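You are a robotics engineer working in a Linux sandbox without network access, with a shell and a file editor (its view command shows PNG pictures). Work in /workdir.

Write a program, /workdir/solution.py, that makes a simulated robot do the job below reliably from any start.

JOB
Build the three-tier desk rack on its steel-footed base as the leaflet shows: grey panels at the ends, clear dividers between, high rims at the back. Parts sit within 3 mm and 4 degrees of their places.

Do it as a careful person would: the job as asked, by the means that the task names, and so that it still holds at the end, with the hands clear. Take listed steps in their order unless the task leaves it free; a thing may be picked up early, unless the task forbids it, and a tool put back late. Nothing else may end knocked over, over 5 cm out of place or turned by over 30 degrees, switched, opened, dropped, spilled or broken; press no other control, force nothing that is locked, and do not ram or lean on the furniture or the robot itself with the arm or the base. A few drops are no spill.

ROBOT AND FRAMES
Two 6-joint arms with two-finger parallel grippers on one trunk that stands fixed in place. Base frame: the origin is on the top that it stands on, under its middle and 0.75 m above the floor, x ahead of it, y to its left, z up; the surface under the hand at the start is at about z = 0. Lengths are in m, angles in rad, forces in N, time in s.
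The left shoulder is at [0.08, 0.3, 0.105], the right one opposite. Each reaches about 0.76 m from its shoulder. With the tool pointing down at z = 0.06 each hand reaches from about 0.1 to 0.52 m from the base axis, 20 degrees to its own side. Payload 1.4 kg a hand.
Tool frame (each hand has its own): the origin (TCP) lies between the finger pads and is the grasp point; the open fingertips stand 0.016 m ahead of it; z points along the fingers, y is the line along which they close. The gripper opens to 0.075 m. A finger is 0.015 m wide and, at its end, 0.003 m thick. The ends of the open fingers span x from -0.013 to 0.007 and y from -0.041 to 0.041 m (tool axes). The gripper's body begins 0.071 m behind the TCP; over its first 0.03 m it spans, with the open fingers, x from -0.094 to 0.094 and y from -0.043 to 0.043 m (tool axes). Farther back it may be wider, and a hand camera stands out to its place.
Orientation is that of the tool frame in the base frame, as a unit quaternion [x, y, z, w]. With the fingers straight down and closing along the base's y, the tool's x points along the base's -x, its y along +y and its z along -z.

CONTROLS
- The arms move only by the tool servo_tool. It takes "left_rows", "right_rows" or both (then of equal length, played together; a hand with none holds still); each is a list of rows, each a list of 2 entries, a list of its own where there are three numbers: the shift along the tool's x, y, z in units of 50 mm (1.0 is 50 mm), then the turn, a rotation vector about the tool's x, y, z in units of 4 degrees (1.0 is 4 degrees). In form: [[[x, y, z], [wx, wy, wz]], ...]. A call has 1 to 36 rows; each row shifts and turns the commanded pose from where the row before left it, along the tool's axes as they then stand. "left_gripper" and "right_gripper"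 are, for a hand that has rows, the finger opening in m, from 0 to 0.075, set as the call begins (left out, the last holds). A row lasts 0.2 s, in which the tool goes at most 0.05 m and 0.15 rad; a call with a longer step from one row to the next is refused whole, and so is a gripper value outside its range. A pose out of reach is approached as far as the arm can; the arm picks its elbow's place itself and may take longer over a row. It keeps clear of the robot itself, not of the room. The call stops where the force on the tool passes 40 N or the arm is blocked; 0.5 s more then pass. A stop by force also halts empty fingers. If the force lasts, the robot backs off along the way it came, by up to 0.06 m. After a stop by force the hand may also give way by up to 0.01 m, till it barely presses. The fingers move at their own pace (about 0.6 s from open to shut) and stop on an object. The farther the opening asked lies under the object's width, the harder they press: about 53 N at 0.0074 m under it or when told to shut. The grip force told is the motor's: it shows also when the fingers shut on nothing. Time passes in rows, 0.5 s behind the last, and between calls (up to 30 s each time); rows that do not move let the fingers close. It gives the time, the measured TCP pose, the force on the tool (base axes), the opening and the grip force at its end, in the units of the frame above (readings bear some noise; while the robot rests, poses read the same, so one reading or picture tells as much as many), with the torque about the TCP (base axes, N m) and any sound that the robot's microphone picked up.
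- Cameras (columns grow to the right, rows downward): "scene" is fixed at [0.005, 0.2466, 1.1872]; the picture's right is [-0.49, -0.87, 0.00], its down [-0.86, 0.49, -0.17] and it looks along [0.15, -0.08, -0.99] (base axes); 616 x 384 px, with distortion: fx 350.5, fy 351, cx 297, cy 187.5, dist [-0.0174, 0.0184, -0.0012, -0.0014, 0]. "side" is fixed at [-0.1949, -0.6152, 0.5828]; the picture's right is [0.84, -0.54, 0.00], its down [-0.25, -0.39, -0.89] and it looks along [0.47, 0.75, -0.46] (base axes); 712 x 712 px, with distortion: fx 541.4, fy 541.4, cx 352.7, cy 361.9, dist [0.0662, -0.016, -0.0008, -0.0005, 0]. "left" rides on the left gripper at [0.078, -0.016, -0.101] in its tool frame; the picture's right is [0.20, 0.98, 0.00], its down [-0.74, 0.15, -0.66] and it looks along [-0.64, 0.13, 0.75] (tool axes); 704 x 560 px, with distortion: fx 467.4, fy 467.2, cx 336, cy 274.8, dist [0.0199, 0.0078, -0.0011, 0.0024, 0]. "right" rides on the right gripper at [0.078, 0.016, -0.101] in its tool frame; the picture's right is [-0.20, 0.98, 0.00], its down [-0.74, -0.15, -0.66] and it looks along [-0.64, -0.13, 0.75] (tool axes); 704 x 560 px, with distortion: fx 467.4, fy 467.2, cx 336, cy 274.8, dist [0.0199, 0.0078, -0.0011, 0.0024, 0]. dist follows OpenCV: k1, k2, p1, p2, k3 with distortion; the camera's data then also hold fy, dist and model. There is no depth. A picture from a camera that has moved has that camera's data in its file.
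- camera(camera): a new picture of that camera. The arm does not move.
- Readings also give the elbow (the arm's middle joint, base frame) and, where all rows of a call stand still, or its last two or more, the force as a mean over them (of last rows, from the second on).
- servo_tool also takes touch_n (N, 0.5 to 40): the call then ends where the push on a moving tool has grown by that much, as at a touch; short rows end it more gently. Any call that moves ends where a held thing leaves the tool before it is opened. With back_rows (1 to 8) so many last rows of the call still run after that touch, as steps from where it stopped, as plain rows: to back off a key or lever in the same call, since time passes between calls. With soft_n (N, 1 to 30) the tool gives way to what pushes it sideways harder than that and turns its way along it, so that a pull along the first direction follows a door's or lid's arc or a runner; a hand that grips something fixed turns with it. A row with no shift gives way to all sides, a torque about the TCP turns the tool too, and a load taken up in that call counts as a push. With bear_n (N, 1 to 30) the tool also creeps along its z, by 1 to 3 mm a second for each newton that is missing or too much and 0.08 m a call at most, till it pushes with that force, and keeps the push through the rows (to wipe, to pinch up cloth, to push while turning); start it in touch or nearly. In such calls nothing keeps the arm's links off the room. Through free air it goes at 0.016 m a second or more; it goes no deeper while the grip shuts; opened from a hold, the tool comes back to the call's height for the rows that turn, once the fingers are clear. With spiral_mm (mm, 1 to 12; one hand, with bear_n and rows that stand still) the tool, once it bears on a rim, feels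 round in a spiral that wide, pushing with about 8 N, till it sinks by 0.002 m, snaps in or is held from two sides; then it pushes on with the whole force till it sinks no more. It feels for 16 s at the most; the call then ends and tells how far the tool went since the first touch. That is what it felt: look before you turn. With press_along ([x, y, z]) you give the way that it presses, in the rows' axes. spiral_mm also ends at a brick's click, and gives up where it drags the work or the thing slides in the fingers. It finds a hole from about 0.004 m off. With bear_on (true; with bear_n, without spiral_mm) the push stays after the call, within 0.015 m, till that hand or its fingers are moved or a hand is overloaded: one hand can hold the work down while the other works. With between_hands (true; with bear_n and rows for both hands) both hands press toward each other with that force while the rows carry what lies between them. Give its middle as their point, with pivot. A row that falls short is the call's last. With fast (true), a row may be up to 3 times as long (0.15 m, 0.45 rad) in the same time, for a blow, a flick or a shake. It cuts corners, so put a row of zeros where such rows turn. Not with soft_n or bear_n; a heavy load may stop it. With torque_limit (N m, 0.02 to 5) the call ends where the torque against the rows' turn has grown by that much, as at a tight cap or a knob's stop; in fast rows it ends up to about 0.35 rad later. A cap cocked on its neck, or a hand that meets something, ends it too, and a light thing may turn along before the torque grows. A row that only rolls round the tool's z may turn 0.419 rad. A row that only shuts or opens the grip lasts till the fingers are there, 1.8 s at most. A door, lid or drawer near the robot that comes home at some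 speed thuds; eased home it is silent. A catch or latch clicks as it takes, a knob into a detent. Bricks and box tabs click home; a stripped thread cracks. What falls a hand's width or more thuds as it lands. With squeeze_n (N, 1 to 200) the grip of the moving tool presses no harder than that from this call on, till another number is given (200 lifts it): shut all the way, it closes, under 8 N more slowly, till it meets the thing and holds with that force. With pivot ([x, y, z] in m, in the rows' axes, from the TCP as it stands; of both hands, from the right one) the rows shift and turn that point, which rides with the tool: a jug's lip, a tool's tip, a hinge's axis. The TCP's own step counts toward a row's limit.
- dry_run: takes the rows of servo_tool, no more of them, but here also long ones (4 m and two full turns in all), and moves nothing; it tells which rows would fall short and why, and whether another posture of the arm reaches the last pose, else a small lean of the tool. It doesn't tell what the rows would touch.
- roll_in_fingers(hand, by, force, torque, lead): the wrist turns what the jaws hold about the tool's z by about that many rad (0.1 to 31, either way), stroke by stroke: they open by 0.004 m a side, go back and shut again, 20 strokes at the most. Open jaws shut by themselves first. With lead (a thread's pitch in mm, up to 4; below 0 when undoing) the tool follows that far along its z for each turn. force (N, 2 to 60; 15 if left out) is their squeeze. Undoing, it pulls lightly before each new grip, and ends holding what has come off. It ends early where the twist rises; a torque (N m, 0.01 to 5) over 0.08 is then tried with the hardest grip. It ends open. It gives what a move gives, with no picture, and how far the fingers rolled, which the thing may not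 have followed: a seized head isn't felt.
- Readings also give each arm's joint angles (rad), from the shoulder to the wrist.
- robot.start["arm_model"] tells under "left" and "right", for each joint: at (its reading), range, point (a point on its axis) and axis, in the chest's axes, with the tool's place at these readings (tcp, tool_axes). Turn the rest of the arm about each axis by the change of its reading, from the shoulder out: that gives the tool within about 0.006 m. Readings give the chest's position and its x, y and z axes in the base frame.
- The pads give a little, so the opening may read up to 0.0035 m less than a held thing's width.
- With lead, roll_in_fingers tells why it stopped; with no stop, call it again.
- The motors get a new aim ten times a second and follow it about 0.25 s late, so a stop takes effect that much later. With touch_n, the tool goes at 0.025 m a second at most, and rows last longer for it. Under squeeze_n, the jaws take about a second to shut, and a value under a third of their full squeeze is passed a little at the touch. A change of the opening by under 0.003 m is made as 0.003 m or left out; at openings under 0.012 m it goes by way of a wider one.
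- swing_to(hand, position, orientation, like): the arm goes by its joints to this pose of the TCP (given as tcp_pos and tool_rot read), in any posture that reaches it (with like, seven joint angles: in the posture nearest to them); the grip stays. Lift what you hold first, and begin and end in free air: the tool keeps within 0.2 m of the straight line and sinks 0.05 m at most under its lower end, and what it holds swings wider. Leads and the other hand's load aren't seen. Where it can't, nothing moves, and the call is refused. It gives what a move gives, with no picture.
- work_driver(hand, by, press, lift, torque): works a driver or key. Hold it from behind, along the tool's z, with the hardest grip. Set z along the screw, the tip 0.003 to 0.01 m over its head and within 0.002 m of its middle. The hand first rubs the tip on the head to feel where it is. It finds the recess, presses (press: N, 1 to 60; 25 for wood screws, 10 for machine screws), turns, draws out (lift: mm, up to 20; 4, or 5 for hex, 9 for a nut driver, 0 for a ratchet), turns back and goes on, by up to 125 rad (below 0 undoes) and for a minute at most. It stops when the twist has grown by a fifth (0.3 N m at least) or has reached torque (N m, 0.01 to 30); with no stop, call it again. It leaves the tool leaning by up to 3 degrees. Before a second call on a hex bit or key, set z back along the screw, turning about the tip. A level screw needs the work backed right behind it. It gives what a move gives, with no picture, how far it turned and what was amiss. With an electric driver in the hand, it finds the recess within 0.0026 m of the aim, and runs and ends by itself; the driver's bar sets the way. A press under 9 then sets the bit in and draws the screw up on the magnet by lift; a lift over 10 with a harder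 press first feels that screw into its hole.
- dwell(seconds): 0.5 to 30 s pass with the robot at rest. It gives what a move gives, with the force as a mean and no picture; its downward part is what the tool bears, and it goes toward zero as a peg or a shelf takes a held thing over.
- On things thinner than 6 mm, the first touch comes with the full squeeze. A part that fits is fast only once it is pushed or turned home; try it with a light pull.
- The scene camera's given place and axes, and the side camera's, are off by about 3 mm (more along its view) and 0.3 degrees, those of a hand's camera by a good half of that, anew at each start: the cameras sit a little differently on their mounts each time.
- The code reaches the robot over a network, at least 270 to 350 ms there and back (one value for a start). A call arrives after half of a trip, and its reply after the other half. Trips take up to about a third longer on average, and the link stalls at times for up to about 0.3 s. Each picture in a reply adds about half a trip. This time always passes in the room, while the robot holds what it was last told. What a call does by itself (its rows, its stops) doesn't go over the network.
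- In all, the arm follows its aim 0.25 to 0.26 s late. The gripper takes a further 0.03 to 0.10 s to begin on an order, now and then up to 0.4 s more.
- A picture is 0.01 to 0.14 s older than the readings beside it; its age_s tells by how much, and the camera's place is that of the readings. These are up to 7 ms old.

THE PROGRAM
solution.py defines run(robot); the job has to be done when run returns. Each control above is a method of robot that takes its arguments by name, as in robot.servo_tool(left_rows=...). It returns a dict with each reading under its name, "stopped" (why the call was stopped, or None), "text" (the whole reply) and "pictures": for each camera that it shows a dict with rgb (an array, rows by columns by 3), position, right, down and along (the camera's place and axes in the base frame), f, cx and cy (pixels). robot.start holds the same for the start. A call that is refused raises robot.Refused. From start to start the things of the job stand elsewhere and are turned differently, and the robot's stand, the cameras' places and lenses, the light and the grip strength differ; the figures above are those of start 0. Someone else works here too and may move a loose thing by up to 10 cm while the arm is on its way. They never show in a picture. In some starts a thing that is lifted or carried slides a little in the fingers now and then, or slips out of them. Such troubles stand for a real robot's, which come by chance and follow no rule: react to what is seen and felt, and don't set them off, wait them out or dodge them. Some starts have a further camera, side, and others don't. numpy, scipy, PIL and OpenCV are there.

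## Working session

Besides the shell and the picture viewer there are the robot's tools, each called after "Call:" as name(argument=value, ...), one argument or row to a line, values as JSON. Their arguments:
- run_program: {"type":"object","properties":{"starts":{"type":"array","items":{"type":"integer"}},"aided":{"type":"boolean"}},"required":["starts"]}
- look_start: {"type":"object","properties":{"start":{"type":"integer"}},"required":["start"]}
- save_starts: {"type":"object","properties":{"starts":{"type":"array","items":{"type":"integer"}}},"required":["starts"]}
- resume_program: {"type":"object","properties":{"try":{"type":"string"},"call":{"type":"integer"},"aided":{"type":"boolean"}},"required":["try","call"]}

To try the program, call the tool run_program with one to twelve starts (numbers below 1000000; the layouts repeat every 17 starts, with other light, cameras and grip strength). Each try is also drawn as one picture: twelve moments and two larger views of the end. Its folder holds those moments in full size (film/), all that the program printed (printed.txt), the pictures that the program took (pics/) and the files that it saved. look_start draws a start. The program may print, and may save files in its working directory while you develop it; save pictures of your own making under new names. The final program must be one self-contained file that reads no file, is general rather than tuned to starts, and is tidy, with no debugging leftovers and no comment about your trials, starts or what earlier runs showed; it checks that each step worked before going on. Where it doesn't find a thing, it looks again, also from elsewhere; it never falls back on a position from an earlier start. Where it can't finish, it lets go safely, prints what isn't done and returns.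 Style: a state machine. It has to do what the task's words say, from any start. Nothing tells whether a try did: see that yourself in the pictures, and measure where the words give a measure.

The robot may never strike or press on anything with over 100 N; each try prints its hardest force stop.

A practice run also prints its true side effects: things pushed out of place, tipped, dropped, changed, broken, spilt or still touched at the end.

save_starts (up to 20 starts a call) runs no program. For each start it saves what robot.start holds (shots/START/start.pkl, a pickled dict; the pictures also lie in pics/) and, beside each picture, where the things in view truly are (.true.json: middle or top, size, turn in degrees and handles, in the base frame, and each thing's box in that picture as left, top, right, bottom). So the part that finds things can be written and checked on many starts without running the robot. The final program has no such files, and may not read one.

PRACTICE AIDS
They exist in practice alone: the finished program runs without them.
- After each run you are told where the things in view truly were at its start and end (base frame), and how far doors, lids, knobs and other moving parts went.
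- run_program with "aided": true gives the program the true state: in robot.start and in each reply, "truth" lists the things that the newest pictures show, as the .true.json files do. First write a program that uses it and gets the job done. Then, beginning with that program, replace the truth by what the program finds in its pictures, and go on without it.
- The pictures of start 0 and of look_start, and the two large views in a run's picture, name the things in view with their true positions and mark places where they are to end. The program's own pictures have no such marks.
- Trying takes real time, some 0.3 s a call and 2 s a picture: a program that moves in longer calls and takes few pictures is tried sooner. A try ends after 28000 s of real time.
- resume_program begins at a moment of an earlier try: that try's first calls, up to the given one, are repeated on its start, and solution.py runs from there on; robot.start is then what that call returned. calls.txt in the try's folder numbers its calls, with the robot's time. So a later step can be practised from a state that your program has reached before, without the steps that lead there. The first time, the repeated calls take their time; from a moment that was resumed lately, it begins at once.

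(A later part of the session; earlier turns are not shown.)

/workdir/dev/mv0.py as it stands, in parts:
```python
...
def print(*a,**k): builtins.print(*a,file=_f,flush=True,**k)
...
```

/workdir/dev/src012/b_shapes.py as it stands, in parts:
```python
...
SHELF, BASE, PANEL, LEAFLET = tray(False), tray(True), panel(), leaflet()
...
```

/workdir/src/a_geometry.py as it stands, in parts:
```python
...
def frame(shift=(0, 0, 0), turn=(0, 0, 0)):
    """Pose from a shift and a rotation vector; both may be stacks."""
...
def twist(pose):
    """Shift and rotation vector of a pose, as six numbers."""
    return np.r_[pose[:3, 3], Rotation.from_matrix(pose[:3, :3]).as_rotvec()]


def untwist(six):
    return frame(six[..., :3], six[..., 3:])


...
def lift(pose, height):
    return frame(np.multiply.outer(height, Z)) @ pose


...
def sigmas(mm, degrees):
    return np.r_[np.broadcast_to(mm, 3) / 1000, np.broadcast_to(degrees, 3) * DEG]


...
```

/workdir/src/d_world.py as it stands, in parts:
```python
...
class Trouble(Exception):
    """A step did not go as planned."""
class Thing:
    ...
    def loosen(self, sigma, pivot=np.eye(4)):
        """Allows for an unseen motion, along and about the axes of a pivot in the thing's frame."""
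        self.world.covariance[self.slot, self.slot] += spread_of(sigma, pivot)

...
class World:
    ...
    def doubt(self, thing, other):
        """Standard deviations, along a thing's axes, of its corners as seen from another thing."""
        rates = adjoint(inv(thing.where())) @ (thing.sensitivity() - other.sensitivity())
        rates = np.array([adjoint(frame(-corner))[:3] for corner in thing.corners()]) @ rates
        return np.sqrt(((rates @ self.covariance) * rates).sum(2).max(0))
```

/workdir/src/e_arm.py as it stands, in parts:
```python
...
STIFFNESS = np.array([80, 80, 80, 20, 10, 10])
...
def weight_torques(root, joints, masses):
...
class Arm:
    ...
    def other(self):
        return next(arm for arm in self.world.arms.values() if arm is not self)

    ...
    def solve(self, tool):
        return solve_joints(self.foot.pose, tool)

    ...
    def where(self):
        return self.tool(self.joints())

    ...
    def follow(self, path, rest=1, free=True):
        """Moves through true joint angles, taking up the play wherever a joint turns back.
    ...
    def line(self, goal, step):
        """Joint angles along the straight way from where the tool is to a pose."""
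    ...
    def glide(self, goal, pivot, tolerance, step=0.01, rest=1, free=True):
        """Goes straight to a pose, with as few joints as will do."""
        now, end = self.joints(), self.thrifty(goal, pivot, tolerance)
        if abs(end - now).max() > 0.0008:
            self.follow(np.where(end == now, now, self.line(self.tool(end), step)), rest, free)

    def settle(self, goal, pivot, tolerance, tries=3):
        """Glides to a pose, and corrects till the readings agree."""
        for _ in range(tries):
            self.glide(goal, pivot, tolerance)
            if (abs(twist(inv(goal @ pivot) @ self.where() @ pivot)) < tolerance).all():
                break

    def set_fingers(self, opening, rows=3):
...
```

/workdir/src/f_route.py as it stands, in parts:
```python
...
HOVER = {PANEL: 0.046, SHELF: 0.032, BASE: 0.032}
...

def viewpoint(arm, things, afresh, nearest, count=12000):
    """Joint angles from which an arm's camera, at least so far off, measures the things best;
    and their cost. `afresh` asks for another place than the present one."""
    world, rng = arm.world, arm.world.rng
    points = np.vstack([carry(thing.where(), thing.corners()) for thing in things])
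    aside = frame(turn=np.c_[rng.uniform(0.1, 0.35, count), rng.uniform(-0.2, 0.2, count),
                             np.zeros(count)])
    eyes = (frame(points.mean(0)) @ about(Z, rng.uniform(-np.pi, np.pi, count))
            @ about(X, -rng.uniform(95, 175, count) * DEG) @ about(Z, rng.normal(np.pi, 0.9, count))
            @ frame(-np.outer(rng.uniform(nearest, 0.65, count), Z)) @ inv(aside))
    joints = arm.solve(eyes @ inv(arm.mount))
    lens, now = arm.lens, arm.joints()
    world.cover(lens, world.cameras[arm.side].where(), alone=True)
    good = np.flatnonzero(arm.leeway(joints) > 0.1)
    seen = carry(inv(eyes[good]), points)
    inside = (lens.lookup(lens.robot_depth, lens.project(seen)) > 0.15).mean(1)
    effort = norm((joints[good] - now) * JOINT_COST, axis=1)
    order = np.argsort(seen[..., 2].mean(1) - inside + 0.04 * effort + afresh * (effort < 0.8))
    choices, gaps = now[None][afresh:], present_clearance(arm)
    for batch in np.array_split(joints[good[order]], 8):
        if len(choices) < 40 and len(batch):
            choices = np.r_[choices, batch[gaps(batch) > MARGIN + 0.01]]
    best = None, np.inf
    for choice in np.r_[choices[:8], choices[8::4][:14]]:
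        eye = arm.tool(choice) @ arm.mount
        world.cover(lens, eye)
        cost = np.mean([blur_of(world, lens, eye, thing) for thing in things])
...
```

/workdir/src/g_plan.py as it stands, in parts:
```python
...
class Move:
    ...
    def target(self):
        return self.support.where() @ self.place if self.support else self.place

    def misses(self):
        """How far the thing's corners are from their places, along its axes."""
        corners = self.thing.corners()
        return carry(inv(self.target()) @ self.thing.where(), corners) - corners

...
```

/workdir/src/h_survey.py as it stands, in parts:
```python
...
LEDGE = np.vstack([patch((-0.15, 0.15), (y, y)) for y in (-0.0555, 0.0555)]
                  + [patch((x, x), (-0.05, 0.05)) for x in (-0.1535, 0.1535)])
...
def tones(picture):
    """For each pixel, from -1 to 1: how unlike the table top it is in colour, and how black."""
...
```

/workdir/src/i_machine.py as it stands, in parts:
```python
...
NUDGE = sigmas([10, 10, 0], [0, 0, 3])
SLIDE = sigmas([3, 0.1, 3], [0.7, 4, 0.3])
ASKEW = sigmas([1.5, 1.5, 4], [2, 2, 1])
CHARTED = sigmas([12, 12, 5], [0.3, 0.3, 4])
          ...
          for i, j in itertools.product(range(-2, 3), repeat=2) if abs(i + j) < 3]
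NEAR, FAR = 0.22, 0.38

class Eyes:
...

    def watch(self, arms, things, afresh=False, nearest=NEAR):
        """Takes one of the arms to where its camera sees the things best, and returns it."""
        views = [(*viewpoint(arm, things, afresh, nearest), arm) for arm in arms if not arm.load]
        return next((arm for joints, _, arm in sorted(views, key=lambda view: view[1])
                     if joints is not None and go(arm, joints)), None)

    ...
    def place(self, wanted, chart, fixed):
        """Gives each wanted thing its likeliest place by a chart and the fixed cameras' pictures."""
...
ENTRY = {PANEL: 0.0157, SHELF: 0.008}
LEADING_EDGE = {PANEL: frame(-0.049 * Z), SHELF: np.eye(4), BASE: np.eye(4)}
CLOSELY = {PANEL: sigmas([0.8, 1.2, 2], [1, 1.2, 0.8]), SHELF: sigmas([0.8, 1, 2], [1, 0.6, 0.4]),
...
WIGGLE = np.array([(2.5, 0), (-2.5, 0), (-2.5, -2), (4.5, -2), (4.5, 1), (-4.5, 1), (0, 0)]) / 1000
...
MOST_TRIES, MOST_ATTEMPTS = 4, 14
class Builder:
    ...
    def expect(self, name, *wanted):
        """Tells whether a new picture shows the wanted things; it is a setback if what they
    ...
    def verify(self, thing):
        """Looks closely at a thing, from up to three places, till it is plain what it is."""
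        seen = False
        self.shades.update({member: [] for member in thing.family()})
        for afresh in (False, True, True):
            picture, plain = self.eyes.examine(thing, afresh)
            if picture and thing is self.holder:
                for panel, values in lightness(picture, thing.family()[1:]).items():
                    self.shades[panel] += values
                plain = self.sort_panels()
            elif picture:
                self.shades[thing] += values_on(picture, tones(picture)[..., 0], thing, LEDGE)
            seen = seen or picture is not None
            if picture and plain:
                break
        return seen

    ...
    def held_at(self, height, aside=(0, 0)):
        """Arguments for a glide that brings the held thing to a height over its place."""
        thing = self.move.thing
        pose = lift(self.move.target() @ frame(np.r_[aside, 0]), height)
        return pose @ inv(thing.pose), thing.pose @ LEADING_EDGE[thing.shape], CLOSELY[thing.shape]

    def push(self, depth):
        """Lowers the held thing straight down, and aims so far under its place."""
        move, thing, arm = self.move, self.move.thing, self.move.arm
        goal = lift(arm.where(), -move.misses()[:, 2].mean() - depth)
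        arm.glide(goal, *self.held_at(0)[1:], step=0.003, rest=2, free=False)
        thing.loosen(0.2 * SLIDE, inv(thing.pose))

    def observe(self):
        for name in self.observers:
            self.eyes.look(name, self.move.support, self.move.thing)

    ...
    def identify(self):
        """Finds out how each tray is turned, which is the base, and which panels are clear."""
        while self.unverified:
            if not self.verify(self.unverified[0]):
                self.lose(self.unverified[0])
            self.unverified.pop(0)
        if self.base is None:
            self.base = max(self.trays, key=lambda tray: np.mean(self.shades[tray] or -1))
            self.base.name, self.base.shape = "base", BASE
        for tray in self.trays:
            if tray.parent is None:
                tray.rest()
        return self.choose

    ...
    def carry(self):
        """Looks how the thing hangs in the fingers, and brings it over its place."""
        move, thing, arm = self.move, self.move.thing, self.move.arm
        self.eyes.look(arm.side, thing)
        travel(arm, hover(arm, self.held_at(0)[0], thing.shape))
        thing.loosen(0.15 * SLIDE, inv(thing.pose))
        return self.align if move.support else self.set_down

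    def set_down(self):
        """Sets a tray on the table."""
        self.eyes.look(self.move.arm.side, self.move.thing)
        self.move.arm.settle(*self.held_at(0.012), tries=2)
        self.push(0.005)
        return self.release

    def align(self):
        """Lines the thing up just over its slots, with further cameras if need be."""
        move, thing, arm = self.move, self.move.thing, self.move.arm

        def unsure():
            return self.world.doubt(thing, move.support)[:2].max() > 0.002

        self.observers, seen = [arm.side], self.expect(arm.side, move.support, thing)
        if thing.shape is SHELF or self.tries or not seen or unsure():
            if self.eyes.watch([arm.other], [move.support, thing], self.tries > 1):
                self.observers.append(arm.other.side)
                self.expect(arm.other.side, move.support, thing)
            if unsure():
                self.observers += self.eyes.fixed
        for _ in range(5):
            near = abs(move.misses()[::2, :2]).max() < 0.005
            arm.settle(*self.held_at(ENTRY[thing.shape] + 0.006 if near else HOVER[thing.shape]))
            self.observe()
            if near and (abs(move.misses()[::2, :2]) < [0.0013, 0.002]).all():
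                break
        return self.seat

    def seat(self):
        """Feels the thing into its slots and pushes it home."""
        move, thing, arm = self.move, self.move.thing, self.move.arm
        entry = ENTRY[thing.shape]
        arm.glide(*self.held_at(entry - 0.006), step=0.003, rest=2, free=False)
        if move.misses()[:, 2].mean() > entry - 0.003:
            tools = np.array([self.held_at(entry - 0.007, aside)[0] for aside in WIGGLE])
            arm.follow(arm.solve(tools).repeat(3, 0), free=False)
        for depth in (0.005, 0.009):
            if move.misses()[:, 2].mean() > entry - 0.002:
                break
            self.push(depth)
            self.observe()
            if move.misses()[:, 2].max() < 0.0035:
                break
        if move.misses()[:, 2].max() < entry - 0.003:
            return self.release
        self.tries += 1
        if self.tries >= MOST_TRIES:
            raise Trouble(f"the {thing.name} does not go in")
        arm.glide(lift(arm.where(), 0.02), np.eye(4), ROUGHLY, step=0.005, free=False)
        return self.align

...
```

```bash
cd /workdir; rm -rf dev/src014; cp -r src dev/src014; python - <<'E'
import re
def sub(f,a,b,n=1):
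    s=open(f).read(); assert s.count(a)>=1,(f,a); assert n==0 or s.count(a)==n,(f,a,s.count(a)); open(f,'w').write(s.replace(a,b))
f='src/e_arm.py'
sub(f,'''        """Glides to a pose, and corrects till the readings agree."""
        for _ in range(tries):
            self.glide(goal, pivot, tolerance)
            if (abs(twist(inv(goal @ pivot) @ self.where() @ pivot)) < tolerance).all():
                break
''','''        """Glides to a pose, and corrects till the readings agree or tell of an obstacle."""
        for _ in range(tries):
            self.glide(goal, pivot, tolerance)
            miss = twist(inv(goal @ pivot) @ self.where() @ pivot)
            if (abs(miss) < tolerance).all() or norm(miss[:3]) > 0.009:
                break

    def press(self, goal, force):
        """Goes straight to a pose; then each joint adds its share of a downward force through
        the middle of the load, so that the load is pressed on without being tipped."""
        path = self.line(goal, 0.003)
        torques = weight_torques(self.nominal, path[-1], [(6, force / 9.8, self.load.pose[:3, 3])])
        self.follow(np.r_[path, path[-1] + np.outer([0.3, 0.6, 1], torques / STIFFNESS)], 2, free=False)
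''')
f='src/f_route.py'
sub(f,'''def viewpoint(arm, things, afresh, nearest, count=12000):
    """Joint angles from which an arm's camera, at least so far off, measures the things best;
    and their cost. `afresh` asks for another place than the present one."""''','''def viewpoint(arm, things, afresh, distance, count=40000):
    """Joint angles from which an arm's camera, about so far off, measures the things best; and
    their cost. `afresh` asks for another place than the present one."""''')
sub(f,'''    aside = frame(turn=np.c_[rng.uniform(0.1, 0.35, count), rng.uniform(-0.2, 0.2, count),
                             np.zeros(count)])
''','''    aside, away = rng.normal(0, [0.17, 0.3, 0], (count, 3)), rng.uniform(0.72 * distance, 0.65, count)
''')
sub(f,'''rng.normal(np.pi, 0.9, count))
            @ frame(-np.outer(rng.uniform(nearest, 0.65, count), Z)) @ inv(aside))''','''rng.normal(np.pi, 1.1, count))
            @ frame(-np.outer(away, Z)) @ frame(turn=aside - 0.22 * X))''')
sub(f,'''    order = np.argsort(seen[..., 2].mean(1) - inside + 0.04 * effort + afresh * (effort < 0.8))
''','''    order = np.argsort((abs(away - distance) + 0.2 * norm(aside, axis=1))[good] - inside
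                       + 0.04 * effort + afresh * (effort < 0.8))
''')
f='src/i_machine.py'
sub(f,"SLIDE = sigmas([3, 0.1, 3], [0.7, 4, 0.3])","SLIDE = sigmas([6, 0.1, 6], [0.7, 6, 0.3])")
sub(f,"NEAR, FAR = 0.22, 0.38","NEAR, FAR = 0.23, 0.42")
sub(f,"afresh=False, nearest=NEAR","afresh=False, distance=NEAR")
sub(f,"afresh, nearest), arm)","afresh, distance), arm)")
sub(f,'''tones(picture)[..., 0], thing, LEDGE)
''','''tones(picture)[..., 0], thing, LEDGE)
                plain = plain and len(self.shades[thing]) > 30
''')
sub(f,"np.mean(self.shades[tray] or -1)","np.mean(self.shades[tray] + [0] * 10)")
sub(f,'''        """Arguments for a glide that brings the held thing to a height over its place."""
        thing = self.move.thing
        pose = lift(self.move.target() @ frame(np.r_[aside, 0]), height)
''','''        """Arguments for a glide that brings the held thing to a height over its place, and
        aside from it along the axes of its support."""
        move, thing = self.move, self.move.thing
        pose = lift(move.target() @ frame(np.r_[aside, 0] @ move.place[:3, :3]), height)
''')
sub(f,'''    def push(self, depth):
        """Lowers the held thing straight down, and aims so far under its place."""
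        move, thing, arm = self.move, self.move.thing, self.move.arm
        goal = lift(arm.where(), -move.misses()[:, 2].mean() - depth)
        arm.glide(goal, *self.held_at(0)[1:], step=0.003, rest=2, free=False)
        thing.loosen(0.2 * SLIDE, inv(thing.pose))
''','''    def push(self, way, force):
        """Sets the held thing upright, lowers it by some way at the most, and presses on it."""
        move, thing, edge = self.move, self.move.thing, LEADING_EDGE[self.move.thing.shape]
        miss = twist(inv(move.target() @ edge) @ thing.where() @ edge)
        miss[2:5] = max(miss[2] - way, 0), 0, 0
        move.arm.press(move.target() @ edge @ untwist(miss) @ inv(thing.pose @ edge), force)
        thing.loosen(CREEP, inv(thing.pose))
''')
sub(f,"thing.loosen(0.15 * SLIDE, inv(thing.pose))","thing.loosen(CREEP, inv(thing.pose))")
sub(f,"ASKEW = sigmas(","CREEP = sigmas([0.6, 0.02, 0.6], [0.12, 0.7, 0.05])\nASKEW = sigmas(")
sub(f,"self.push(0.005)\n","self.push(0.02, 2)\n")
a=open(f).read()
i=a.index('    def align(self):');j=a.index('        self.tries += 1\n        if self.tries >= MOST_TRIES:\n            raise Trouble(f"the {thing.name} does not go in")')
a=a[:i]+'''    def align(self):
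        """Lines the thing up just over its slots. Its own hand's camera cannot tell how it has
        slid in the fingers, so the other one looks on; a panel comes down clear of the rim."""
        move, thing, arm = self.move, self.move.thing, self.move.arm
        self.observers, low = [arm.side], ENTRY[thing.shape] + 0.006
        self.expect(arm.side, move.support, thing)
        if self.eyes.watch([arm.other], [move.support, thing], self.tries > 1):
            self.observers.append(arm.other.side)
        if (not self.expect(self.observers[-1], move.support, thing) or len(self.observers) < 2
                or self.world.doubt(thing, move.support)[:2].max() > 0.002):
            self.observers += self.eyes.fixed
        for _ in range(5):
            near = abs(move.misses()[::2, :2]).max() < 0.008
            if not near or move.misses()[:, 2].min() > low + 0.004:
                arm.settle(*self.held_at(low if near else HOVER[thing.shape], OFF_RIM[thing.shape]))
            if near:
                arm.settle(*self.held_at(low))
            self.observe()
            if near and (abs(move.misses()[::2, :2]) < [0.0013, 0.002]).all():
                break
        return self.seat

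    def seat(self):
        """Feels the thing into its slots and pushes it home."""
        move, thing, arm = self.move, self.move.thing, self.move.arm
        entry = ENTRY[thing.shape]
        arm.glide(*self.held_at(entry - 0.006), step=0.003, rest=2, free=False)
        if move.misses()[:, 2].mean() > entry - 0.003:
            tools = np.array([self.held_at(entry - 0.007, aside)[0] for aside in WIGGLE])
            arm.follow(arm.solve(tools).repeat(3, 0), free=False)
        for way, force in ((0.02, 2.5), (0.002, 5), (0.002, 7)):
            if move.misses()[:, 2].mean() > entry - 0.002:
                break
            self.push(way, force)
            self.observe()
            if move.misses()[:, 2].max() < 0.004:
                break
        if move.misses()[:, 2].max() < 0.8 * entry:
            return self.release
'''+a[j:]
a=a.replace("LEADING_EDGE = {","OFF_RIM = {PANEL: (0, -0.004), SHELF: (0, 0)}\nLEADING_EDGE = {",1)
open(f,'w').write(a)
E
grep -n "afresh\|nearest" src/*.py | cut -c1-140; cat dev/fk.sh; sed -n 1,200p dev/fake.py 2>/dev/null | head -90
```

```text
src/e_arm.py:111:        """How far true joint angles are from the nearest limit."""
src/f_route.py:245:def viewpoint(arm, things, afresh, distance, count=40000):
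src/f_route.py:247:    their cost. `afresh` asks for another place than the present one."""
src/f_route.py:262:                       + 0.04 * effort + afresh * (effort < 0.8))
src/f_route.py:263:    choices, gaps = now[None][afresh:], present_clearance(arm)
src/i_machine.py:42:    def watch(self, arms, things, afresh=False, distance=NEAR):
src/i_machine.py:44:        views = [(*viewpoint(arm, things, afresh, distance), arm) for arm in arms if not arm.load]
src/i_machine.py:50:        for afresh in (False, True, True):
src/i_machine.py:51:            arm = self.watch(self.world.arms.values(), [thing], afresh)
src/i_machine.py:69:        for afresh in (False, True):
src/i_machine.py:70:            arm = self.watch(world.arms.values(), thing.family(), afresh, FAR)
src/i_machine.py:113:    def examine(self, thing, afresh):
src/i_machine.py:116:        arm = self.watch(world.arms.values(), family[1:] or family, afresh)
src/i_machine.py:211:        for afresh in (False, True, True):
src/i_machine.py:212:            picture, plain = self.eyes.examine(thing, afresh)
#!/bin/bash
cd /workdir/dev; export OMP_NUM_THREADS=1 OPENBLAS_NUM_THREADS=1
printf '%s\n' "$@" | xargs -P2 -I{} sh -c 'python fake.py {} > /tmp/fk{} 2>&1'
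for n in "$@"; do f=/tmp/fk$n; echo "$n: $(grep -c '^####' $f) moves; $(grep '^==' $f | tail -1); $(grep -E '^!!|Error|built|Not done' $f | sort | uniq -c | tr -s ' ' | tr '\n' ';')"; done
# kinematic stand-in for the robot: catches Python errors and planning failures without the simulator
import pickle,sys,os,json,glob
os.chdir('/workdir/dev')
exec(open('/workdir/solution.py').read())
class F:
    Refused=type('Refused',(Exception,),{})
    def __init__(s,n):
        s.start=pickle.load(open(f'/workdir/shots/{n}/start.pkl','rb'));th={}
        for f in glob.glob(f'/workdir/shots/{n}/pics/*.true.json'):
            for t in json.load(open(f))['things']: th[(t['name'],tuple(t['centre']))]=t
        s.start['truth']=list(th.values());s.r=dict(s.start,text='time_s');s.rows=0
        s.T={h:frame(s.start[h+'_tcp_pos'],Rotation.from_quat(s.start[h+'_tool_rot']).as_rotvec()) for h in SIDES}
        s.m={h:inv(s.T[h])@camera_pose(s.start['pictures'][h]) for h in SIDES};s.q={h:solve_joints(ROOTS[h],s.T[h]) for h in SIDES}
    def step(s,h):
        c=solve_joints(ROOTS[h],s.T[h]);assert np.minimum(c-LOW,HIGH-c).min()>0,c
        P=PLAY+.18*abs(weight_torques(ROOTS[h],c,LINK_MASSES))/STIFFNESS;s.q[h]=np.clip(s.q[h],c-P,c+P);q=s.q[h]*READ_SIGN[h];s.r[h+'_joint angles']=[q[0],q[1],0,q[2],q[3],q[4]+np.pi/2,q[5]]
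    def servo_tool(s,**k):
        for h in SIDES:
            for a,b in k.get(h+'_rows',[]):
                assert norm(a)<=1 and norm(b)*4*DEG<=.15
                s.T[h]=s.T[h]@frame(np.array(a)*.05,np.array(b)*4*DEG);s.step(h);s.rows+=1;s.r['time_s']+=.2
            if h+'_gripper' in k: s.r[h+'_width']=max(k[h+'_gripper'],.0057)
        s.r['time_s']+=1;return dict(s.r)
    def swing_to(s,hand,position,orientation): s.T[hand]=frame(position,Rotation.from_quat(orientation).as_rotvec());s.step(hand);return dict(s.r)
    def dry_run(s,**k): return dict(text='time_s',stopped=None)
    def camera(s,camera):
        d=dict(s.start['pictures'][camera]);d['rgb']=d['rgb']*0
        if camera in SIDES: T=tool_pose(ROOTS[camera],s.q[camera])@s.m[camera];d.update(position=T[:3,3],right=T[:3,0],down=T[:3,1],along=T[:3,2])
        return dict(pictures={camera:d},text='time_s',stopped=None)
if __name__=='__main__':
    draw=lambda *a:None
    class Fit:
        def __init__(s,picture,parts,guess,covariance,screens,rng):
            o=Outline(picture,parts,guess,screens);J=o.jacobian();s.pose=s.guess=guess;s.prior=inv(covariance);s.expected=o.weight.sum();s.least_support=20;s.support=.8*s.expected;s.score=.8*(s.expected>8);s.information=J.T*o.weight@J/8
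        def found(s): return s.support>20
        def missing(s): return False
        def evidence(s): return s.support
    def chart(self,wanted,*a):
        w=World(self.world.robot);base,shelves,holder,panels=from_truth(w,w.robot.start['truth']);self.world.lost=[];b=B[0]
        for t,u in zip(b.trays+[b.holder,b.leaflet],[base]+shelves+[holder,w.parts[3]]): t.put(u.pose,CHARTED)
    Eyes.place=chart;Chart.add=lambda *a:0;Eyes.face=lambda *a:1
    def values_on(picture,image,thing,points):
        i=thing.world.parts.index(thing);return [float(i in (0,6,9))]*10
    run(F(sys.argv[1]))
```

```bash
cd /workdir; python - <<'E'
def sub(f,a,b,n=1):
    s=open(f).read(); assert s.count(a)>=1,(f,a); assert n==0 or s.count(a)==n,(f,a,s.count(a)); open(f,'w').write(s.replace(a,b))
f='src/i_machine.py'
sub(f,'''        for _ in range(5):
            near = abs(move.misses()[::2, :2]).max() < 0.008
            if not near or move.misses()[:, 2].min() > low + 0.004:
                arm.settle(*self.held_at(low if near else HOVER[thing.shape], OFF_RIM[thing.shape]))
            if near:
                arm.settle(*self.held_at(low))
''','''        for _ in range(5):
            near, high = abs(move.misses()[::2, :2]).max() < 0.008, move.misses()[:, 2].min() > low + 0.005
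            if high or not near:
                arm.settle(*self.held_at(HOVER[thing.shape], OFF_RIM[thing.shape]), tries=2)
            if high and near:
                arm.glide(*self.held_at(low, OFF_RIM[thing.shape]))
            if near:
                arm.settle(*self.held_at(low))
''')
sub('dev/fake.py',"]*10","]*40")
E
dev/build.sh dev/dbg.py dev/dbg2.py; ls shots | tr '\n' ' '; time dev/fk.sh 0 6
```

```text
0 1 10 11 12 13 14 15 16 2 3 4 5 6 7 8 9 0: 10 moves; == finish  #286 t553 real 78;  1 The rack is built.;
6: 10 moves; == finish  #275 t553 real 79;  1 The rack is built.;
real	1m20.167s
user	2m35.766s
sys	0m1.130s
```

Call:
run_program(
  starts=[55,61,65,54,85,91,96,97,98,100],
  aided=true,
)

```text
start 55: the program ran to its end; ended at 940 s after 293 calls; force stops 0; side effects: none; picture: runs/015_start55/film.png
truly, at the start (base frame, m): rack base middle [0.243, 0.134, 0.029], turned -70.0 degrees; grey end panel middle [0.243, -0.115, 0.055], turned -90.0 degrees; clear rack divider middle [0.243, -0.159, 0.055], turned -90.0 degrees; grey end panel middle [0.243, -0.203, 0.055], turned -90.0 degrees; black rack shelf middle [0.162, 0.561, 0.025], turned 132.0 degrees; grey end panel middle [0.243, -0.247, 0.055], turned -90.0 degrees; clear rack divider middle [0.243, -0.291, 0.055], turned -90.0 degrees; grey end panel middle [0.243, -0.335, 0.055], turned -90.0 degrees; black rack shelf middle [0.475, 0.388, 0.025], turned 88.0 degrees; leaflet middle [0.517, -0.102, 0.133], turned -94.0 degrees
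truly, at the end (base frame, m): rack base middle [0.244, 0.006, 0.029], turned -21.0 degrees; grey end panel middle [0.359, -0.04, 0.171], turned -21.0 degrees; clear rack divider middle [0.21, 0.019, 0.171], turned -21.0 degrees; grey end panel middle [0.128, 0.051, 0.171], turned -21.0 degrees; black rack shelf middle [0.244, 0.005, 0.135], turned -21.0 degrees; grey end panel middle [0.359, -0.04, 0.069], turned -21.0 degrees; clear rack divider middle [0.21, 0.019, 0.069], turned -21.0 degrees; grey end panel middle [0.128, 0.051, 0.069], turned -21.0 degrees; black rack shelf middle [0.244, 0.006, 0.237], turned -22.0 degrees; leaflet middle [0.517, -0.102, 0.133], turned -94.0 degrees
Setback in approach: the shelf is not where it was
The rack is built.

start 61: the program ran to its end; ended at 1001 s after 337 calls; force stops 0; side effects: none; picture: runs/015_start61/film.png
truly, at the start (base frame, m): rack base middle [0.219, -0.094, 0.029], turned -177.0 degrees; grey end panel middle [0.293, -0.365, 0.055], turned -90.0 degrees; clear rack divider middle [0.293, -0.409, 0.055], turned -90.0 degrees; grey end panel middle [0.293, -0.453, 0.055], turned -90.0 degrees; black rack shelf middle [0.229, 0.175, 0.025], turned 96.0 degrees; grey end panel middle [0.293, -0.497, 0.055], turned -90.0 degrees; clear rack divider middle [0.293, -0.541, 0.055], turned -90.0 degrees; grey end panel middle [0.293, -0.585, 0.055], turned -90.0 degrees; black rack shelf middle [0.515, 0.083, 0.025], turned 90.0 degrees; leaflet middle [0.505, -0.498, 0.133], turned -100.0 degrees
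truly, at the end (base frame, m): rack base middle [0.21, -0.125, 0.029], turned -44.0 degrees; grey end panel middle [0.121, -0.039, 0.069], turned -44.0 degrees; clear rack divider middle [0.184, -0.099, 0.171], turned -44.0 degrees; grey end panel middle [0.299, -0.211, 0.069], turned -44.0 degrees; black rack shelf middle [0.21, -0.124, 0.237], turned -44.0 degrees; grey end panel middle [0.121, -0.038, 0.171], turned -44.0 degrees; clear rack divider middle [0.184, -0.1, 0.069], turned -44.0 degrees; grey end panel middle [0.299, -0.21, 0.171], turned -44.0 degrees; black rack shelf middle [0.21, -0.124, 0.135], turned -44.0 degrees; leaflet middle [0.505, -0.498, 0.133], turned -100.0 degrees
The rack is built.

start 65: the program ran to its end; ended at 873 s after 299 calls; force stops 0; side effects: none; picture: runs/015_start65/film.png
truly, at the start (base frame, m): rack base middle [0.331, -0.135, 0.029], turned -92.0 degrees; grey end panel middle [0.293, -0.365, 0.055], turned -90.0 degrees; clear rack divider middle [0.293, -0.409, 0.055], turned -90.0 degrees; grey end panel middle [0.293, -0.453, 0.055], turned -90.0 degrees; black rack shelf middle [0.188, 0.098, 0.025], turned -88.0 degrees; grey end panel middle [0.293, -0.497, 0.055], turned -90.0 degrees; clear rack divider middle [0.293, -0.541, 0.055], turned -90.0 degrees; grey end panel middle [0.293, -0.585, 0.055], turned -90.0 degrees; black rack shelf middle [0.399, 0.223, 0.025], turned -83.0 degrees; leaflet middle [0.562, -0.493, 0.133], turned -97.0 degrees
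truly, at the end (base frame, m): rack base middle [0.411, -0.129, 0.029], turned 162.0 degrees; grey end panel middle [0.293, -0.091, 0.069], turned -18.0 degrees; clear rack divider middle [0.446, -0.14, 0.069], turned -18.0 degrees; grey end panel middle [0.294, -0.091, 0.171], turned -18.0 degrees; black rack shelf middle [0.412, -0.129, 0.135], turned 162.0 degrees; grey end panel middle [0.529, -0.168, 0.171], turned -18.0 degrees; clear rack divider middle [0.446, -0.141, 0.171], turned -18.0 degrees; grey end panel middle [0.529, -0.167, 0.069], turned -18.0 degrees; black rack shelf middle [0.412, -0.129, 0.237], turned 162.0 degrees; leaflet middle [0.562, -0.493, 0.133], turned -97.0 degrees
The rack is built.

start 54: the program ran to its end; ended at 895 s after 320 calls; force stops 0; side effects: none; picture: runs/015_start54/film.png
truly, at the start (base frame, m): rack base middle [0.295, 0.242, 0.029], turned 136.0 degrees; grey end panel middle [0.293, 0.035, 0.055], turned -90.0 degrees; clear rack divider middle [0.293, -0.009, 0.055], turned -90.0 degrees; grey end panel middle [0.293, -0.053, 0.055], turned -90.0 degrees; black rack shelf middle [0.152, 0.574, 0.025], turned -45.0 degrees; grey end panel middle [0.293, -0.097, 0.055], turned -90.0 degrees; clear rack divider middle [0.293, -0.141, 0.055], turned -90.0 degrees; grey end panel middle [0.293, -0.185, 0.055], turned -90.0 degrees; black rack shelf middle [0.429, 0.627, 0.025], turned -104.0 degrees; leaflet middle [0.584, -0.049, 0.133], turned -94.0 degrees
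truly, at the end (base frame, m): rack base middle [0.295, 0.183, 0.029], turned 146.0 degrees; grey end panel middle [0.192, 0.251, 0.171], turned -34.0 degrees; clear rack divider middle [0.325, 0.163, 0.069], turned -34.0 degrees; grey end panel middle [0.399, 0.114, 0.171], turned -33.0 degrees; black rack shelf middle [0.295, 0.182, 0.135], turned 146.0 degrees; grey end panel middle [0.192, 0.251, 0.069], turned -34.0 degrees; clear rack divider middle [0.325, 0.162, 0.171], turned -34.0 degrees; grey end panel middle [0.399, 0.114, 0.069], turned -34.0 degrees; black rack shelf middle [0.295, 0.183, 0.237], turned 147.0 degrees
The rack is built.

start 85: the program ran to its end; ended at 987 s after 317 calls; force stops 0; side effects: none; picture: runs/015_start85/film.png
truly, at the start (base frame, m): rack base middle [0.241, 0.207, 0.029], turned 101.0 degrees; grey end panel middle [0.243, -0.015, 0.055], turned -90.0 degrees; clear rack divider middle [0.243, -0.059, 0.055], turned -90.0 degrees; grey end panel middle [0.243, -0.103, 0.055], turned -90.0 degrees; black rack shelf middle [0.147, 0.57, 0.025], turned -71.0 degrees; grey end panel middle [0.243, -0.147, 0.055], turned -90.0 degrees; clear rack divider middle [0.243, -0.191, 0.055], turned -90.0 degrees; grey end panel middle [0.243, -0.235, 0.055], turned -90.0 degrees; black rack shelf middle [0.452, 0.531, 0.025], turned 40.0 degrees; leaflet middle [0.49, -0.133, 0.133], turned -80.0 degrees
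truly, at the end (base frame, m): rack base middle [0.3, 0.192, 0.029], turned 172.0 degrees; clear rack divider middle [0.336, 0.187, 0.171], turned -8.0 degrees; grey end panel middle [0.177, 0.21, 0.171], turned -8.0 degrees; black rack shelf middle [0.3, 0.192, 0.135], turned 172.0 degrees; grey end panel middle [0.423, 0.175, 0.171], turned -8.0 degrees; grey end panel middle [0.177, 0.21, 0.069], turned -8.0 degrees; black rack shelf middle [0.3, 0.193, 0.237], turned 172.0 degrees; leaflet middle [0.49, -0.133, 0.133], turned -80.0 degrees
Setback in approach: the holder is not where it was
The rack is built.

start 91: the simulator could not run this start; take another

start 96: the program ran to its end; ended at 1058 s after 330 calls; force stops 0; side effects: none; picture: runs/015_start96/film.png
truly, at the start (base frame, m): rack base middle [0.283, 0.21, 0.029], turned -147.0 degrees; grey end panel middle [0.293, 0.035, 0.055], turned -90.0 degrees; clear rack divider middle [0.293, -0.009, 0.055], turned -90.0 degrees; grey end panel middle [0.293, -0.053, 0.055], turned -90.0 degrees; black rack shelf middle [0.147, 0.53, 0.025], turned -29.0 degrees; grey end panel middle [0.293, -0.097, 0.055], turned -90.0 degrees; clear rack divider middle [0.293, -0.141, 0.055], turned -90.0 degrees; grey end panel middle [0.293, -0.185, 0.055], turned -90.0 degrees; black rack shelf middle [0.426, 0.547, 0.025], turned -102.0 degrees; leaflet middle [0.58, -0.06, 0.133], turned -94.0 degrees
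truly, at the end (base frame, m): rack base middle [0.293, 0.181, 0.029], turned 146.0 degrees; grey end panel middle [0.19, 0.25, 0.171], turned -34.0 degrees; grey end panel middle [0.397, 0.113, 0.171], turned -34.0 degrees; black rack shelf middle [0.293, 0.181, 0.135], turned 146.0 degrees; grey end panel middle [0.19, 0.25, 0.069], turned -34.0 degrees; clear rack divider middle [0.323, 0.161, 0.069], turned -34.0 degrees; grey end panel middle [0.396, 0.112, 0.069], turned -34.0 degrees; black rack shelf middle [0.293, 0.181, 0.237], turned 147.0 degrees; leaflet middle [0.58, -0.06, 0.133], turned -94.0 degrees
Setback in approach: the shelf is not where it was
The rack is built.

start 97: the program ran to its end; ended at 904 s after 302 calls; force stops 0; side effects: none; picture: runs/015_start97/film.png
truly, at the start (base frame, m): rack base middle [0.24, 0.037, 0.029], turned 57.0 degrees; grey end panel middle [0.293, -0.165, 0.055], turned -90.0 degrees; clear rack divider middle [0.293, -0.209, 0.055], turned -90.0 degrees; grey end panel middle [0.293, -0.253, 0.055], turned -90.0 degrees; black rack shelf middle [0.211, 0.426, 0.025], turned -95.0 degrees; grey end panel middle [0.293, -0.297, 0.055], turned -90.0 degrees; clear rack divider middle [0.293, -0.341, 0.055], turned -90.0 degrees; grey end panel middle [0.293, -0.385, 0.055], turned -90.0 degrees; black rack shelf middle [0.525, 0.437, 0.025], turned 126.0 degrees; leaflet middle [0.618, -0.143, 0.133], turned -87.0 degrees
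truly, at the end (base frame, m): rack base middle [0.283, 0.006, 0.029], turned 146.0 degrees; grey end panel middle [0.18, 0.075, 0.171], turned -34.0 degrees; clear rack divider middle [0.313, -0.015, 0.171], turned -34.0 degrees; grey end panel middle [0.386, -0.064, 0.171], turned -34.0 degrees; black rack shelf middle [0.283, 0.006, 0.237], turned 146.0 degrees; grey end panel middle [0.18, 0.075, 0.069], turned -34.0 degrees; clear rack divider middle [0.313, -0.014, 0.069], turned -34.0 degrees; grey end panel middle [0.386, -0.063, 0.069], turned -34.0 degrees; black rack shelf middle [0.283, 0.006, 0.135], turned 146.0 degrees; leaflet middle [0.618, -0.143, 0.133], turned -87.0 degrees
The rack is built.

start 98: the program ran to its end; ended at 1217 s after 371 calls; force stops 0; side effects: none; picture: runs/015_start98/film.png
truly, at the start (base frame, m): rack base middle [0.202, 0.16, 0.029], turned 83.0 degrees; grey end panel middle [0.243, -0.115, 0.055], turned -90.0 degrees; clear rack divider middle [0.243, -0.159, 0.055], turned -90.0 degrees; grey end panel middle [0.243, -0.203, 0.055], turned -90.0 degrees; black rack shelf middle [0.102, 0.491, 0.025], turned 157.0 degrees; grey end panel middle [0.243, -0.247, 0.055], turned -90.0 degrees; clear rack divider middle [0.243, -0.291, 0.055], turned -90.0 degrees; grey end panel middle [0.243, -0.335, 0.055], turned -90.0 degrees; black rack shelf middle [0.383, 0.248, 0.025], turned -83.0 degrees; leaflet middle [0.521, -0.196, 0.133], turned -93.0 degrees
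truly, at the end (base frame, m): rack base middle [0.241, 0.056, 0.029], turned 142.0 degrees; grey end panel middle [0.144, 0.134, 0.171], turned -39.0 degrees; clear rack divider middle [0.269, 0.034, 0.171], turned -39.0 degrees; grey end panel middle [0.338, -0.021, 0.171], turned -39.0 degrees; black rack shelf middle [0.241, 0.057, 0.237], turned 142.0 degrees; grey end panel middle [0.144, 0.133, 0.069], turned -38.0 degrees; clear rack divider middle [0.269, 0.034, 0.069], turned -38.0 degrees; grey end panel middle [0.338, -0.021, 0.069], turned -39.0 degrees; black rack shelf middle [0.241, 0.056, 0.135], turned 141.0 degrees; leaflet middle [0.521, -0.196, 0.133], turned -93.0 degrees
Setback in identify: the shelf is not where it should be
Setback in carry: the base has left the fingers
Setback in carry: the shelf has left the fingers
The rack is built.

start 100: the program ran to its end; ended at 854 s after 205 calls; force stops 0; side effects: none; picture: runs/015_start100/film.png
truly, at the start (base frame, m): rack base middle [0.288, 0.197, 0.029], turned -104.0 degrees; grey end panel middle [0.293, -0.015, 0.055], turned -90.0 degrees; clear rack divider middle [0.293, -0.059, 0.055], turned -90.0 degrees; grey end panel middle [0.293, -0.103, 0.055], turned -90.0 degrees; black rack shelf middle [0.176, 0.587, 0.025], turned 110.0 degrees; grey end panel middle [0.293, -0.147, 0.055], turned -90.0 degrees; clear rack divider middle [0.293, -0.191, 0.055], turned -90.0 degrees; grey end panel middle [0.293, -0.235, 0.055], turned -90.0 degrees; black rack shelf middle [0.483, 0.583, 0.025], turned 129.0 degrees; leaflet middle [0.52, 0.033, 0.133], turned -90.0 degrees
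truly, at the end (base frame, m): rack base middle [0.161, -0.01, 0.029], turned -111.0 degrees; grey end panel middle [0.206, 0.105, 0.069], turned -111.0 degrees; clear rack divider middle [0.293, -0.059, 0.055], turned -90.0 degrees; grey end panel middle [0.293, -0.103, 0.055], turned -90.0 degrees; black rack shelf middle [0.161, -0.011, 0.135], turned -111.0 degrees; grey end panel middle [0.293, -0.147, 0.055], turned -90.0 degrees; clear rack divider middle [0.174, 0.023, 0.069], turned 69.0 degrees; grey end panel middle [0.116, -0.126, 0.069], turned 69.0 degrees; black rack shelf middle [0.483, 0.583, 0.025], turned 129.0 degrees; leaflet middle [0.52, 0.033, 0.133], turned -90.0 degrees
Setback in approach: the right arm cannot reach
Setback in approach: the right arm cannot reach
Setback in approach: the right arm cannot reach
Setback in approach: the right arm cannot reach
Not done; not in place: shelf, clear divider, grey panel, grey panel
```

```bash
cd /workdir; ls runs/015_start55; for s in 55 85 96; do echo "=== $s"; grep -B9 -A3 "TROUBLE" runs/015_start$s/log.txt | sed 's/  */ /g' | cut -c1-190; done
```

```text
calls.txt
film
film.png
log.txt
ov
pics
printed.txt
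rec.pkl
solution.py
=== 55
#### move shelf by left lean 42 grip [0. 0.049 0.046] q 0.24 to [0.238 0.004 0.212] -21 on shelf
== approach #252 t762 real 1618
 #253 t772 l n14 at [0.4226 0.3909 0.1111] miss [ 1.0 -0.0 -5.1 | 0.39 0.94 0.12] dq [-3 22 -7 6 8 7] F [-5.4, 0.8, -2.4] w 0.0277
 #254 fit left shelf x1 score 0.81 sup 496/ 603 d [ -0.2 -0.3 0.1 | -0.17 -0.17 -0.00] need 33 1.4s
 -> rel [-44.0 -1.6 -47.9 | -0.83 -0.26 0.44] doubt [0.8 0.8 0.9] true ([0.475, 0.388, 0.025], 88.0, 0, 'est', [0.471, 0.389, 0.024])
 #255 t776 l n5 at [0.4213 0.3899 0.0747] miss [ -0.4 -1.0 1.5 | -0.33 0.27 -0.11] dq [ 0 0 -8 12 -6 -2] F [-0.2, 0.1, 2.0] w 0.0277
 #256 fit left shelf x1 score 0.16 sup 133/ 761 d [ -2.9 -0.3 0.2 | 0.11 0.23 -0.44] need 32 1.2s
 #256 fit left shelf x1 score 0.18 sup 137/ 761 d [ -3.3 -0.5 0.4 | 0.03 0.18 -1.32] need 65 wide 1.1s
 -> rel [-19.4 -0.4 -21.8 | -0.18 0.28 0.09] doubt [1.8 2.3 2.3] true None
!! TROUBLE the shelf is not where it was
== recover #256 t776 real 1633
 viewpoint left ['base', 'shelf'] cost 5.13 [-1.06 -0.43 1.57 1.45 -0.09 1.75] 2.0s
 viewpoint right ['base', 'shelf'] cost 4.74 [ 0.23 -0.14 1.76 1.31 0.73 1.31] 2.1s
=== 85
 #228 fit right clear divider x1 score 0.36 sup 28/ 70 d [ 1.2 0.0 0.1 | -0.04 0.11 -0.26] need 29 0.5s
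 -> rel [-58.6 -2.1 -34.4 | 0.48 0.31 0.02] doubt [1.4 1.3 1. ] true ([0.243, -0.059, 0.055], -90.0, 0, 'est', [0.241, -0.058, 0.054])
 #229 t685 r n4 at [ 0.212 -0.0593 0.1209] miss [ 0.1 -1.2 -0.1 | -0.13 -0.15 -0.22] dq [ 1 1 1 7 -4 -7] F [-1.1, -0.9, 1.9] w 0.0282
 #230 fit right base x7 score 0.73 sup 162/ 210 d [ -0.7 0.1 -1.3 | -0.30 -0.26 -0.24] need 30 1.6s
 #230 fit right leaflet x1 score 0.85 sup 58/ 62 d [ -0.1 1.0 1.6 | 0.08 -0.00 0.06] need 25 0.2s
 #230 fit right holder x2 score 0.42 sup 70/ 145 d [ 1.4 0.7 -0.1 | 0.11 -0.10 -0.18] need 27 0.6s
 #230 fit right holder x2 score 0.44 sup 71/ 145 d [ 1.5 1.2 -0.2 | 0.07 -0.04 -0.29] need 72 wide 0.6s
 #230 fit right clear divider x1 score 0.44 sup 49/ 93 d [ 1.3 0.1 -0.3 | 0.08 -0.12 -0.25] need 31 0.2s
 -> rel [-34.9 -0.6 -19.8 | 0.21 0.13 0.00] doubt [1.4 1.2 1. ] true ([0.243, -0.059, 0.055], -90.0, 0, 'est', [0.241, -0.058, 0.054])
!! TROUBLE the holder is not where it was
== recover #230 t685 real 1432
 viewpoint left ['base', 'shelf'] cost 5.04 [-1.14 -0.78 1.91 1.33 0.46 1.91] 1.6s
 viewpoint right ['base', 'shelf'] cost 4.61 [ 1.52 -0.34 1.88 0.9 -0.46 -0.24] 2.3s
=== 96
#### move shelf by left lean 20 grip [0. 0.049 0.046] q 0.29 to [0.291 0.185 0.11 ] 146 on base
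== approach #146 t471 real 1069
 #147 t478 l n14 at [0.472 0.5411 0.1152] miss [ 0.2 -1.5 -1.1 | -0.31 -0.22 -0.14] dq [ -1 -7 16 -10 -7 0] F [-7.1, -4.2, -3.3] w 0.0277
 #148 fit left shelf x1 score 0.75 sup 632/ 830 d [ 1.4 -1.0 -0.6 | -0.17 0.01 0.01] need 34 0.5s
 -> rel [-23.3 -0.0 -65.9 | 0.41 0.14 -0.02] doubt [0.9 0.9 1.3] true ([0.426, 0.547, 0.025], -102.0, 0, 'est', [0.424, 0.553, 0.024])
 #149 t482 l n6 at [0.4686 0.5408 0.0689] miss [ -3.0 -1.7 -4.4 | -0.51 0.94 0.29] dq [0 6 6 8 1 5] F [7.2, 3.7, 2.5] w 0.0277
 #150 fit left shelf x1 score 0.06 sup 50/ 741 d [ 0.2 -0.2 -0.5 | -0.11 -0.10 -0.35] need 34 0.6s
 #150 fit left shelf x1 score 0.07 sup 50/ 741 d [ -0.7 -0.2 -1.3 | -0.08 -0.21 -0.64] need 87 wide 0.4s
 -> rel [ -5.4 3.2 -22.3 | -0.76 0.74 -0.02] doubt [2. 2.4 2.8] true None
!! TROUBLE the shelf is not where it was
== recover #150 t482 real 1082
 #151 t486 l n10 at [0.4683 0.5409 0.1199] miss [ 0.4 0.3 -1.2 | 0.08 -0.12 0.00] dq [ 0 -4 12 -11 0 0] F [-7.5, -2.9, -3.3] w 0.0277
 viewpoint left ['base', 'grey panel'] cost 3.11 [-0.4 -0.32 1.74 1.37 -0.26 1.47] 0.5s
```

```bash
cd /workdir; cat > dev/moves.py <<'E'
import pickle,sys,numpy as np
# prints how the trays truly moved over a run
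st,rec=pickle.load(open(sys.argv[1]+'/rec.pkl','rb'));lo,hi=map(int,sys.argv[2:4]);last=None
for i,(n,k,r) in enumerate(rec,1):
    if lo<=i<=hi and r.get('truth'):
        s=[(t['name'].split()[-1][:4],t['centre'],t['yaw'],t['tilt']) for t in r['truth'] if any(w in t['name'] for w in sys.argv[4:] or ('shelf','base'))]
        if s!=last: print(i,n,k.get('camera',''),round(r.get('time_s',0)),s)
        last=s
E
python dev/moves.py runs/015_start55 253 262 | cut -c1-200; python dev/moves.py runs/015_start96 147 158 | cut -c1-200;  echo "=== 98"; grep -B12 -A1 "TROUBLE" runs/015_start98/log.txt | sed 's/  */ /g' | cut -c1-170
```

```text
253 servo_tool  772 [('base', [0.244, 0.006, 0.029], -21.0, 0), ('shel', [0.244, 0.006, 0.135], -21.0, 0), ('shel', [0.475, 0.388, 0.025], 88.0, 0)]
255 servo_tool  776 [('base', [0.244, 0.006, 0.029], -21.0, 0), ('shel', [0.244, 0.006, 0.135], -21.0, 0), ('shel', [0.452, 0.302, 0.025], 87.0, 0)]
147 servo_tool  478 [('base', [0.293, 0.181, 0.029], 146.0, 0), ('shel', [0.147, 0.53, 0.025], -29.0, 0), ('shel', [0.426, 0.547, 0.025], -102.0, 0)]
149 servo_tool  482 [('base', [0.293, 0.181, 0.029], 146.0, 0), ('shel', [0.147, 0.53, 0.025], -29.0, 0), ('shel', [0.505, 0.504, 0.025], -99.0, 0)]
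=== 98
 face margin 0.04 heading -83
 #32 fit left shelf x1 score 0.25 sup 347/1244 d [-10.9 32.4 11.1 | 0.40 0.10 5.69] need 67 0.9s
 #32 fit left shelf x1 score 0.31 sup 409/1244 d [ -7.2 27.6 8.0 | 0.30 1.01 0.04] need 79 wide 1.8s
 viewpoint left ['shelf'] cost 0.22 [-0.05 -0.05 1.92 1.06 -0.17 0.1 ] 1.8s
 viewpoint right ['shelf'] cost 0.33 [ 0.97 0.5 1.39 0.62 0.18 -0.18] 2.3s
 #33 t167 l n9 at [0.3208 0.2531 0.112 ] miss [ -2.0 -1.9 0.4 | -0.50 0.13 0.02] dq [-2 -6 5 2 -8 4] F [3.5, 0.5, 1.5] w 0.0750
 #34 fit left shelf x1 score 0.69 sup 20/ 18 d [ -1.0 -2.6 0.2 | -0.40 0.03 0.02] need 46 0.3s
 #34 fit left shelf x1 score 0.06 sup 86/1250 d [ -0.6 -1.3 1.1 | -0.66 -0.17 0.41] need 77 0.9s
 #34 fit left shelf x1 score 0.06 sup 96/1316 d [ 0.5 -0.8 -0.6 | -0.75 -0.35 -0.63] need 76 1.6s
 face margin 0.00 heading -83
 #34 fit left shelf x1 score 0.06 sup 96/1316 d [ 0.5 -0.8 -0.6 | -0.75 -0.35 -0.63] need 76 2.2s
 #34 fit left shelf x1 score 0.17 sup 311/1316 d [ 53.9 33.5 30.7 | 0.57 -2.58 -3.03] need 90 wide 1.7s
!! TROUBLE the shelf is not where it should be
== recover #34 t167 real 470
--
 #66 fit right base x1 score 0.74 sup 559/ 743 d [ -0.9 0.9 1.1 | 0.17 0.04 -0.05] need 25 0.2s
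 #66 fit right base x1 score 0.75 sup 560/ 743 d [ -0.9 0.9 1.1 | 0.17 0.05 -0.06] need 75 wide 0.4s
 -> rel [ -8.4 0.4 -21.4 | -0.04 -0.04 -0.43] doubt [1.5 1.7 1.9] true ([0.202, 0.16, 0.029], 83.0, 0, 'est', [0.205, 0.163, 0.029])
 #67 t331 r n4 at [0.1554 0.1691 0.057 ] miss [ -0.4 1.0 2.3 | 0.10 -0.11 -0.21] dq [ 2 1 -11 8 -3 -5] F [1.3, 5.6, 0.5] w 0.0282
 #68 t332 r n2 at [0.1554 0.169 0.0553] miss [ -0.1 0.8 0.6 | 0.19 0.05 -0.25] dq [ 0 0 -2 -1 0 -5] F [1.8, 6.9, 0.9] w 0.0282
== grasp #68 t332 real 783
 #70 t338 r n13 at [0.1534 0.1671 0.1206] miss [ -1.5 -1.6 -2.9 | -0.61 0.44 0.32] dq [1 3 5 4 7 3] F [-2.3, -9.2, -10.2] w 0.0058
== carry #70 t338 real 793
 #71 fit right shelf x1 score 0.71 sup 129/ 183 d [ 1.2 0.7 -1.4 | 0.11 -0.34 -0.12] need 36 0.4s
 #71 fit right base x1 score 0.79 sup 480/ 593 d [ -0.5 -0.6 0.8 | 0.28 0.12 -0.10] need 36 0.4s
 -> off [-82.7 102.9 66.3 | -0.14 1.36 108.74] doubt in hand [ 1.2 -0.1 0.2 | -0.22 0.29 0.14] true ([0.2, 0.159, 0.095], 84.0, 1, 'est', [0.202, 0.16, 0.095])
 #72 servo_tool | stopped in row 5 (right hand): the held thing left the tool; the commanded pose is now the measured one
!! TROUBLE the base has left the fingers
== recover #72 t342 real 802
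--
 -> rel [ 9.4 -0.5 -29.7 | 0.33 -0.03 0.14] doubt [0.6 0.8 1.1] true ([0.449, 0.197, 0.025], -84.0, 0, 'est', [0.452, 0.201, 0.025])
 #187 t661 l n5 at [0.5004 0.2049 0.0475] miss [ -0.3 -1.6 1.0 | -0.22 -0.11 0.21] dq [-2 -5 5 -4 -4 6] F [-0.3, -1.0, 1.4] w 0.0279
 #188 t662 l n2 at [0.5004 0.2057 0.0466] miss [ 0.0 -0.7 0.1 | -0.01 0.02 0.10] dq [-2 0 0 0 0 4] F [-1.9, 0.1, 0.9] w 0.0279
== grasp #188 t662 real 1390
 #190 t668 l n10 at [0.5028 0.2061 0.0967] miss [ 2.3 -0.1 -0.5 | -0.09 -0.27 -0.19] dq [ 1 7 -9 -2 -1 -4] F [-7.5, 0.0, -3.0] w 0.0057
== carry #190 t668 real 1396
 #191 fit left shelf x1 score 0.87 sup 55/ 58 d [ 0.1 1.5 -0.0 | 0.11 -0.05 0.04] need 27 1.2s
 #191 fit left shelf x1 score 0.73 sup 484/ 656 d [ 0.7 -0.5 -1.0 | -0.25 0.32 0.04] need 33 1.5s
 #191 fit left shelf x1 score 0.73 sup 484/ 656 d [ 0.7 -0.5 -1.0 | -0.26 0.33 0.03] need 67 wide 1.9s
 -> off [-66.8 -50.1 49.7 | -0.70 0.09 161.53] doubt in hand [ 0.2 0.1 0.3 | -0.23 -0.54 -0.08] true ([0.451, 0.197, 0.075], -84.0, 0, 'est', [0.454, 0.202, 0.074])
 route left corners 3 gaps [18. 51.] goal [-0.44 0.33 1.6 1.37 0.11 -0.69] 1.2s
 #192 servo_tool | stopped in row 10 (left hand): the held thing left the tool; the commanded pose is now the measured one
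!! TROUBLE the shelf has left the fingers
== recover #192 t674 real 1409
```

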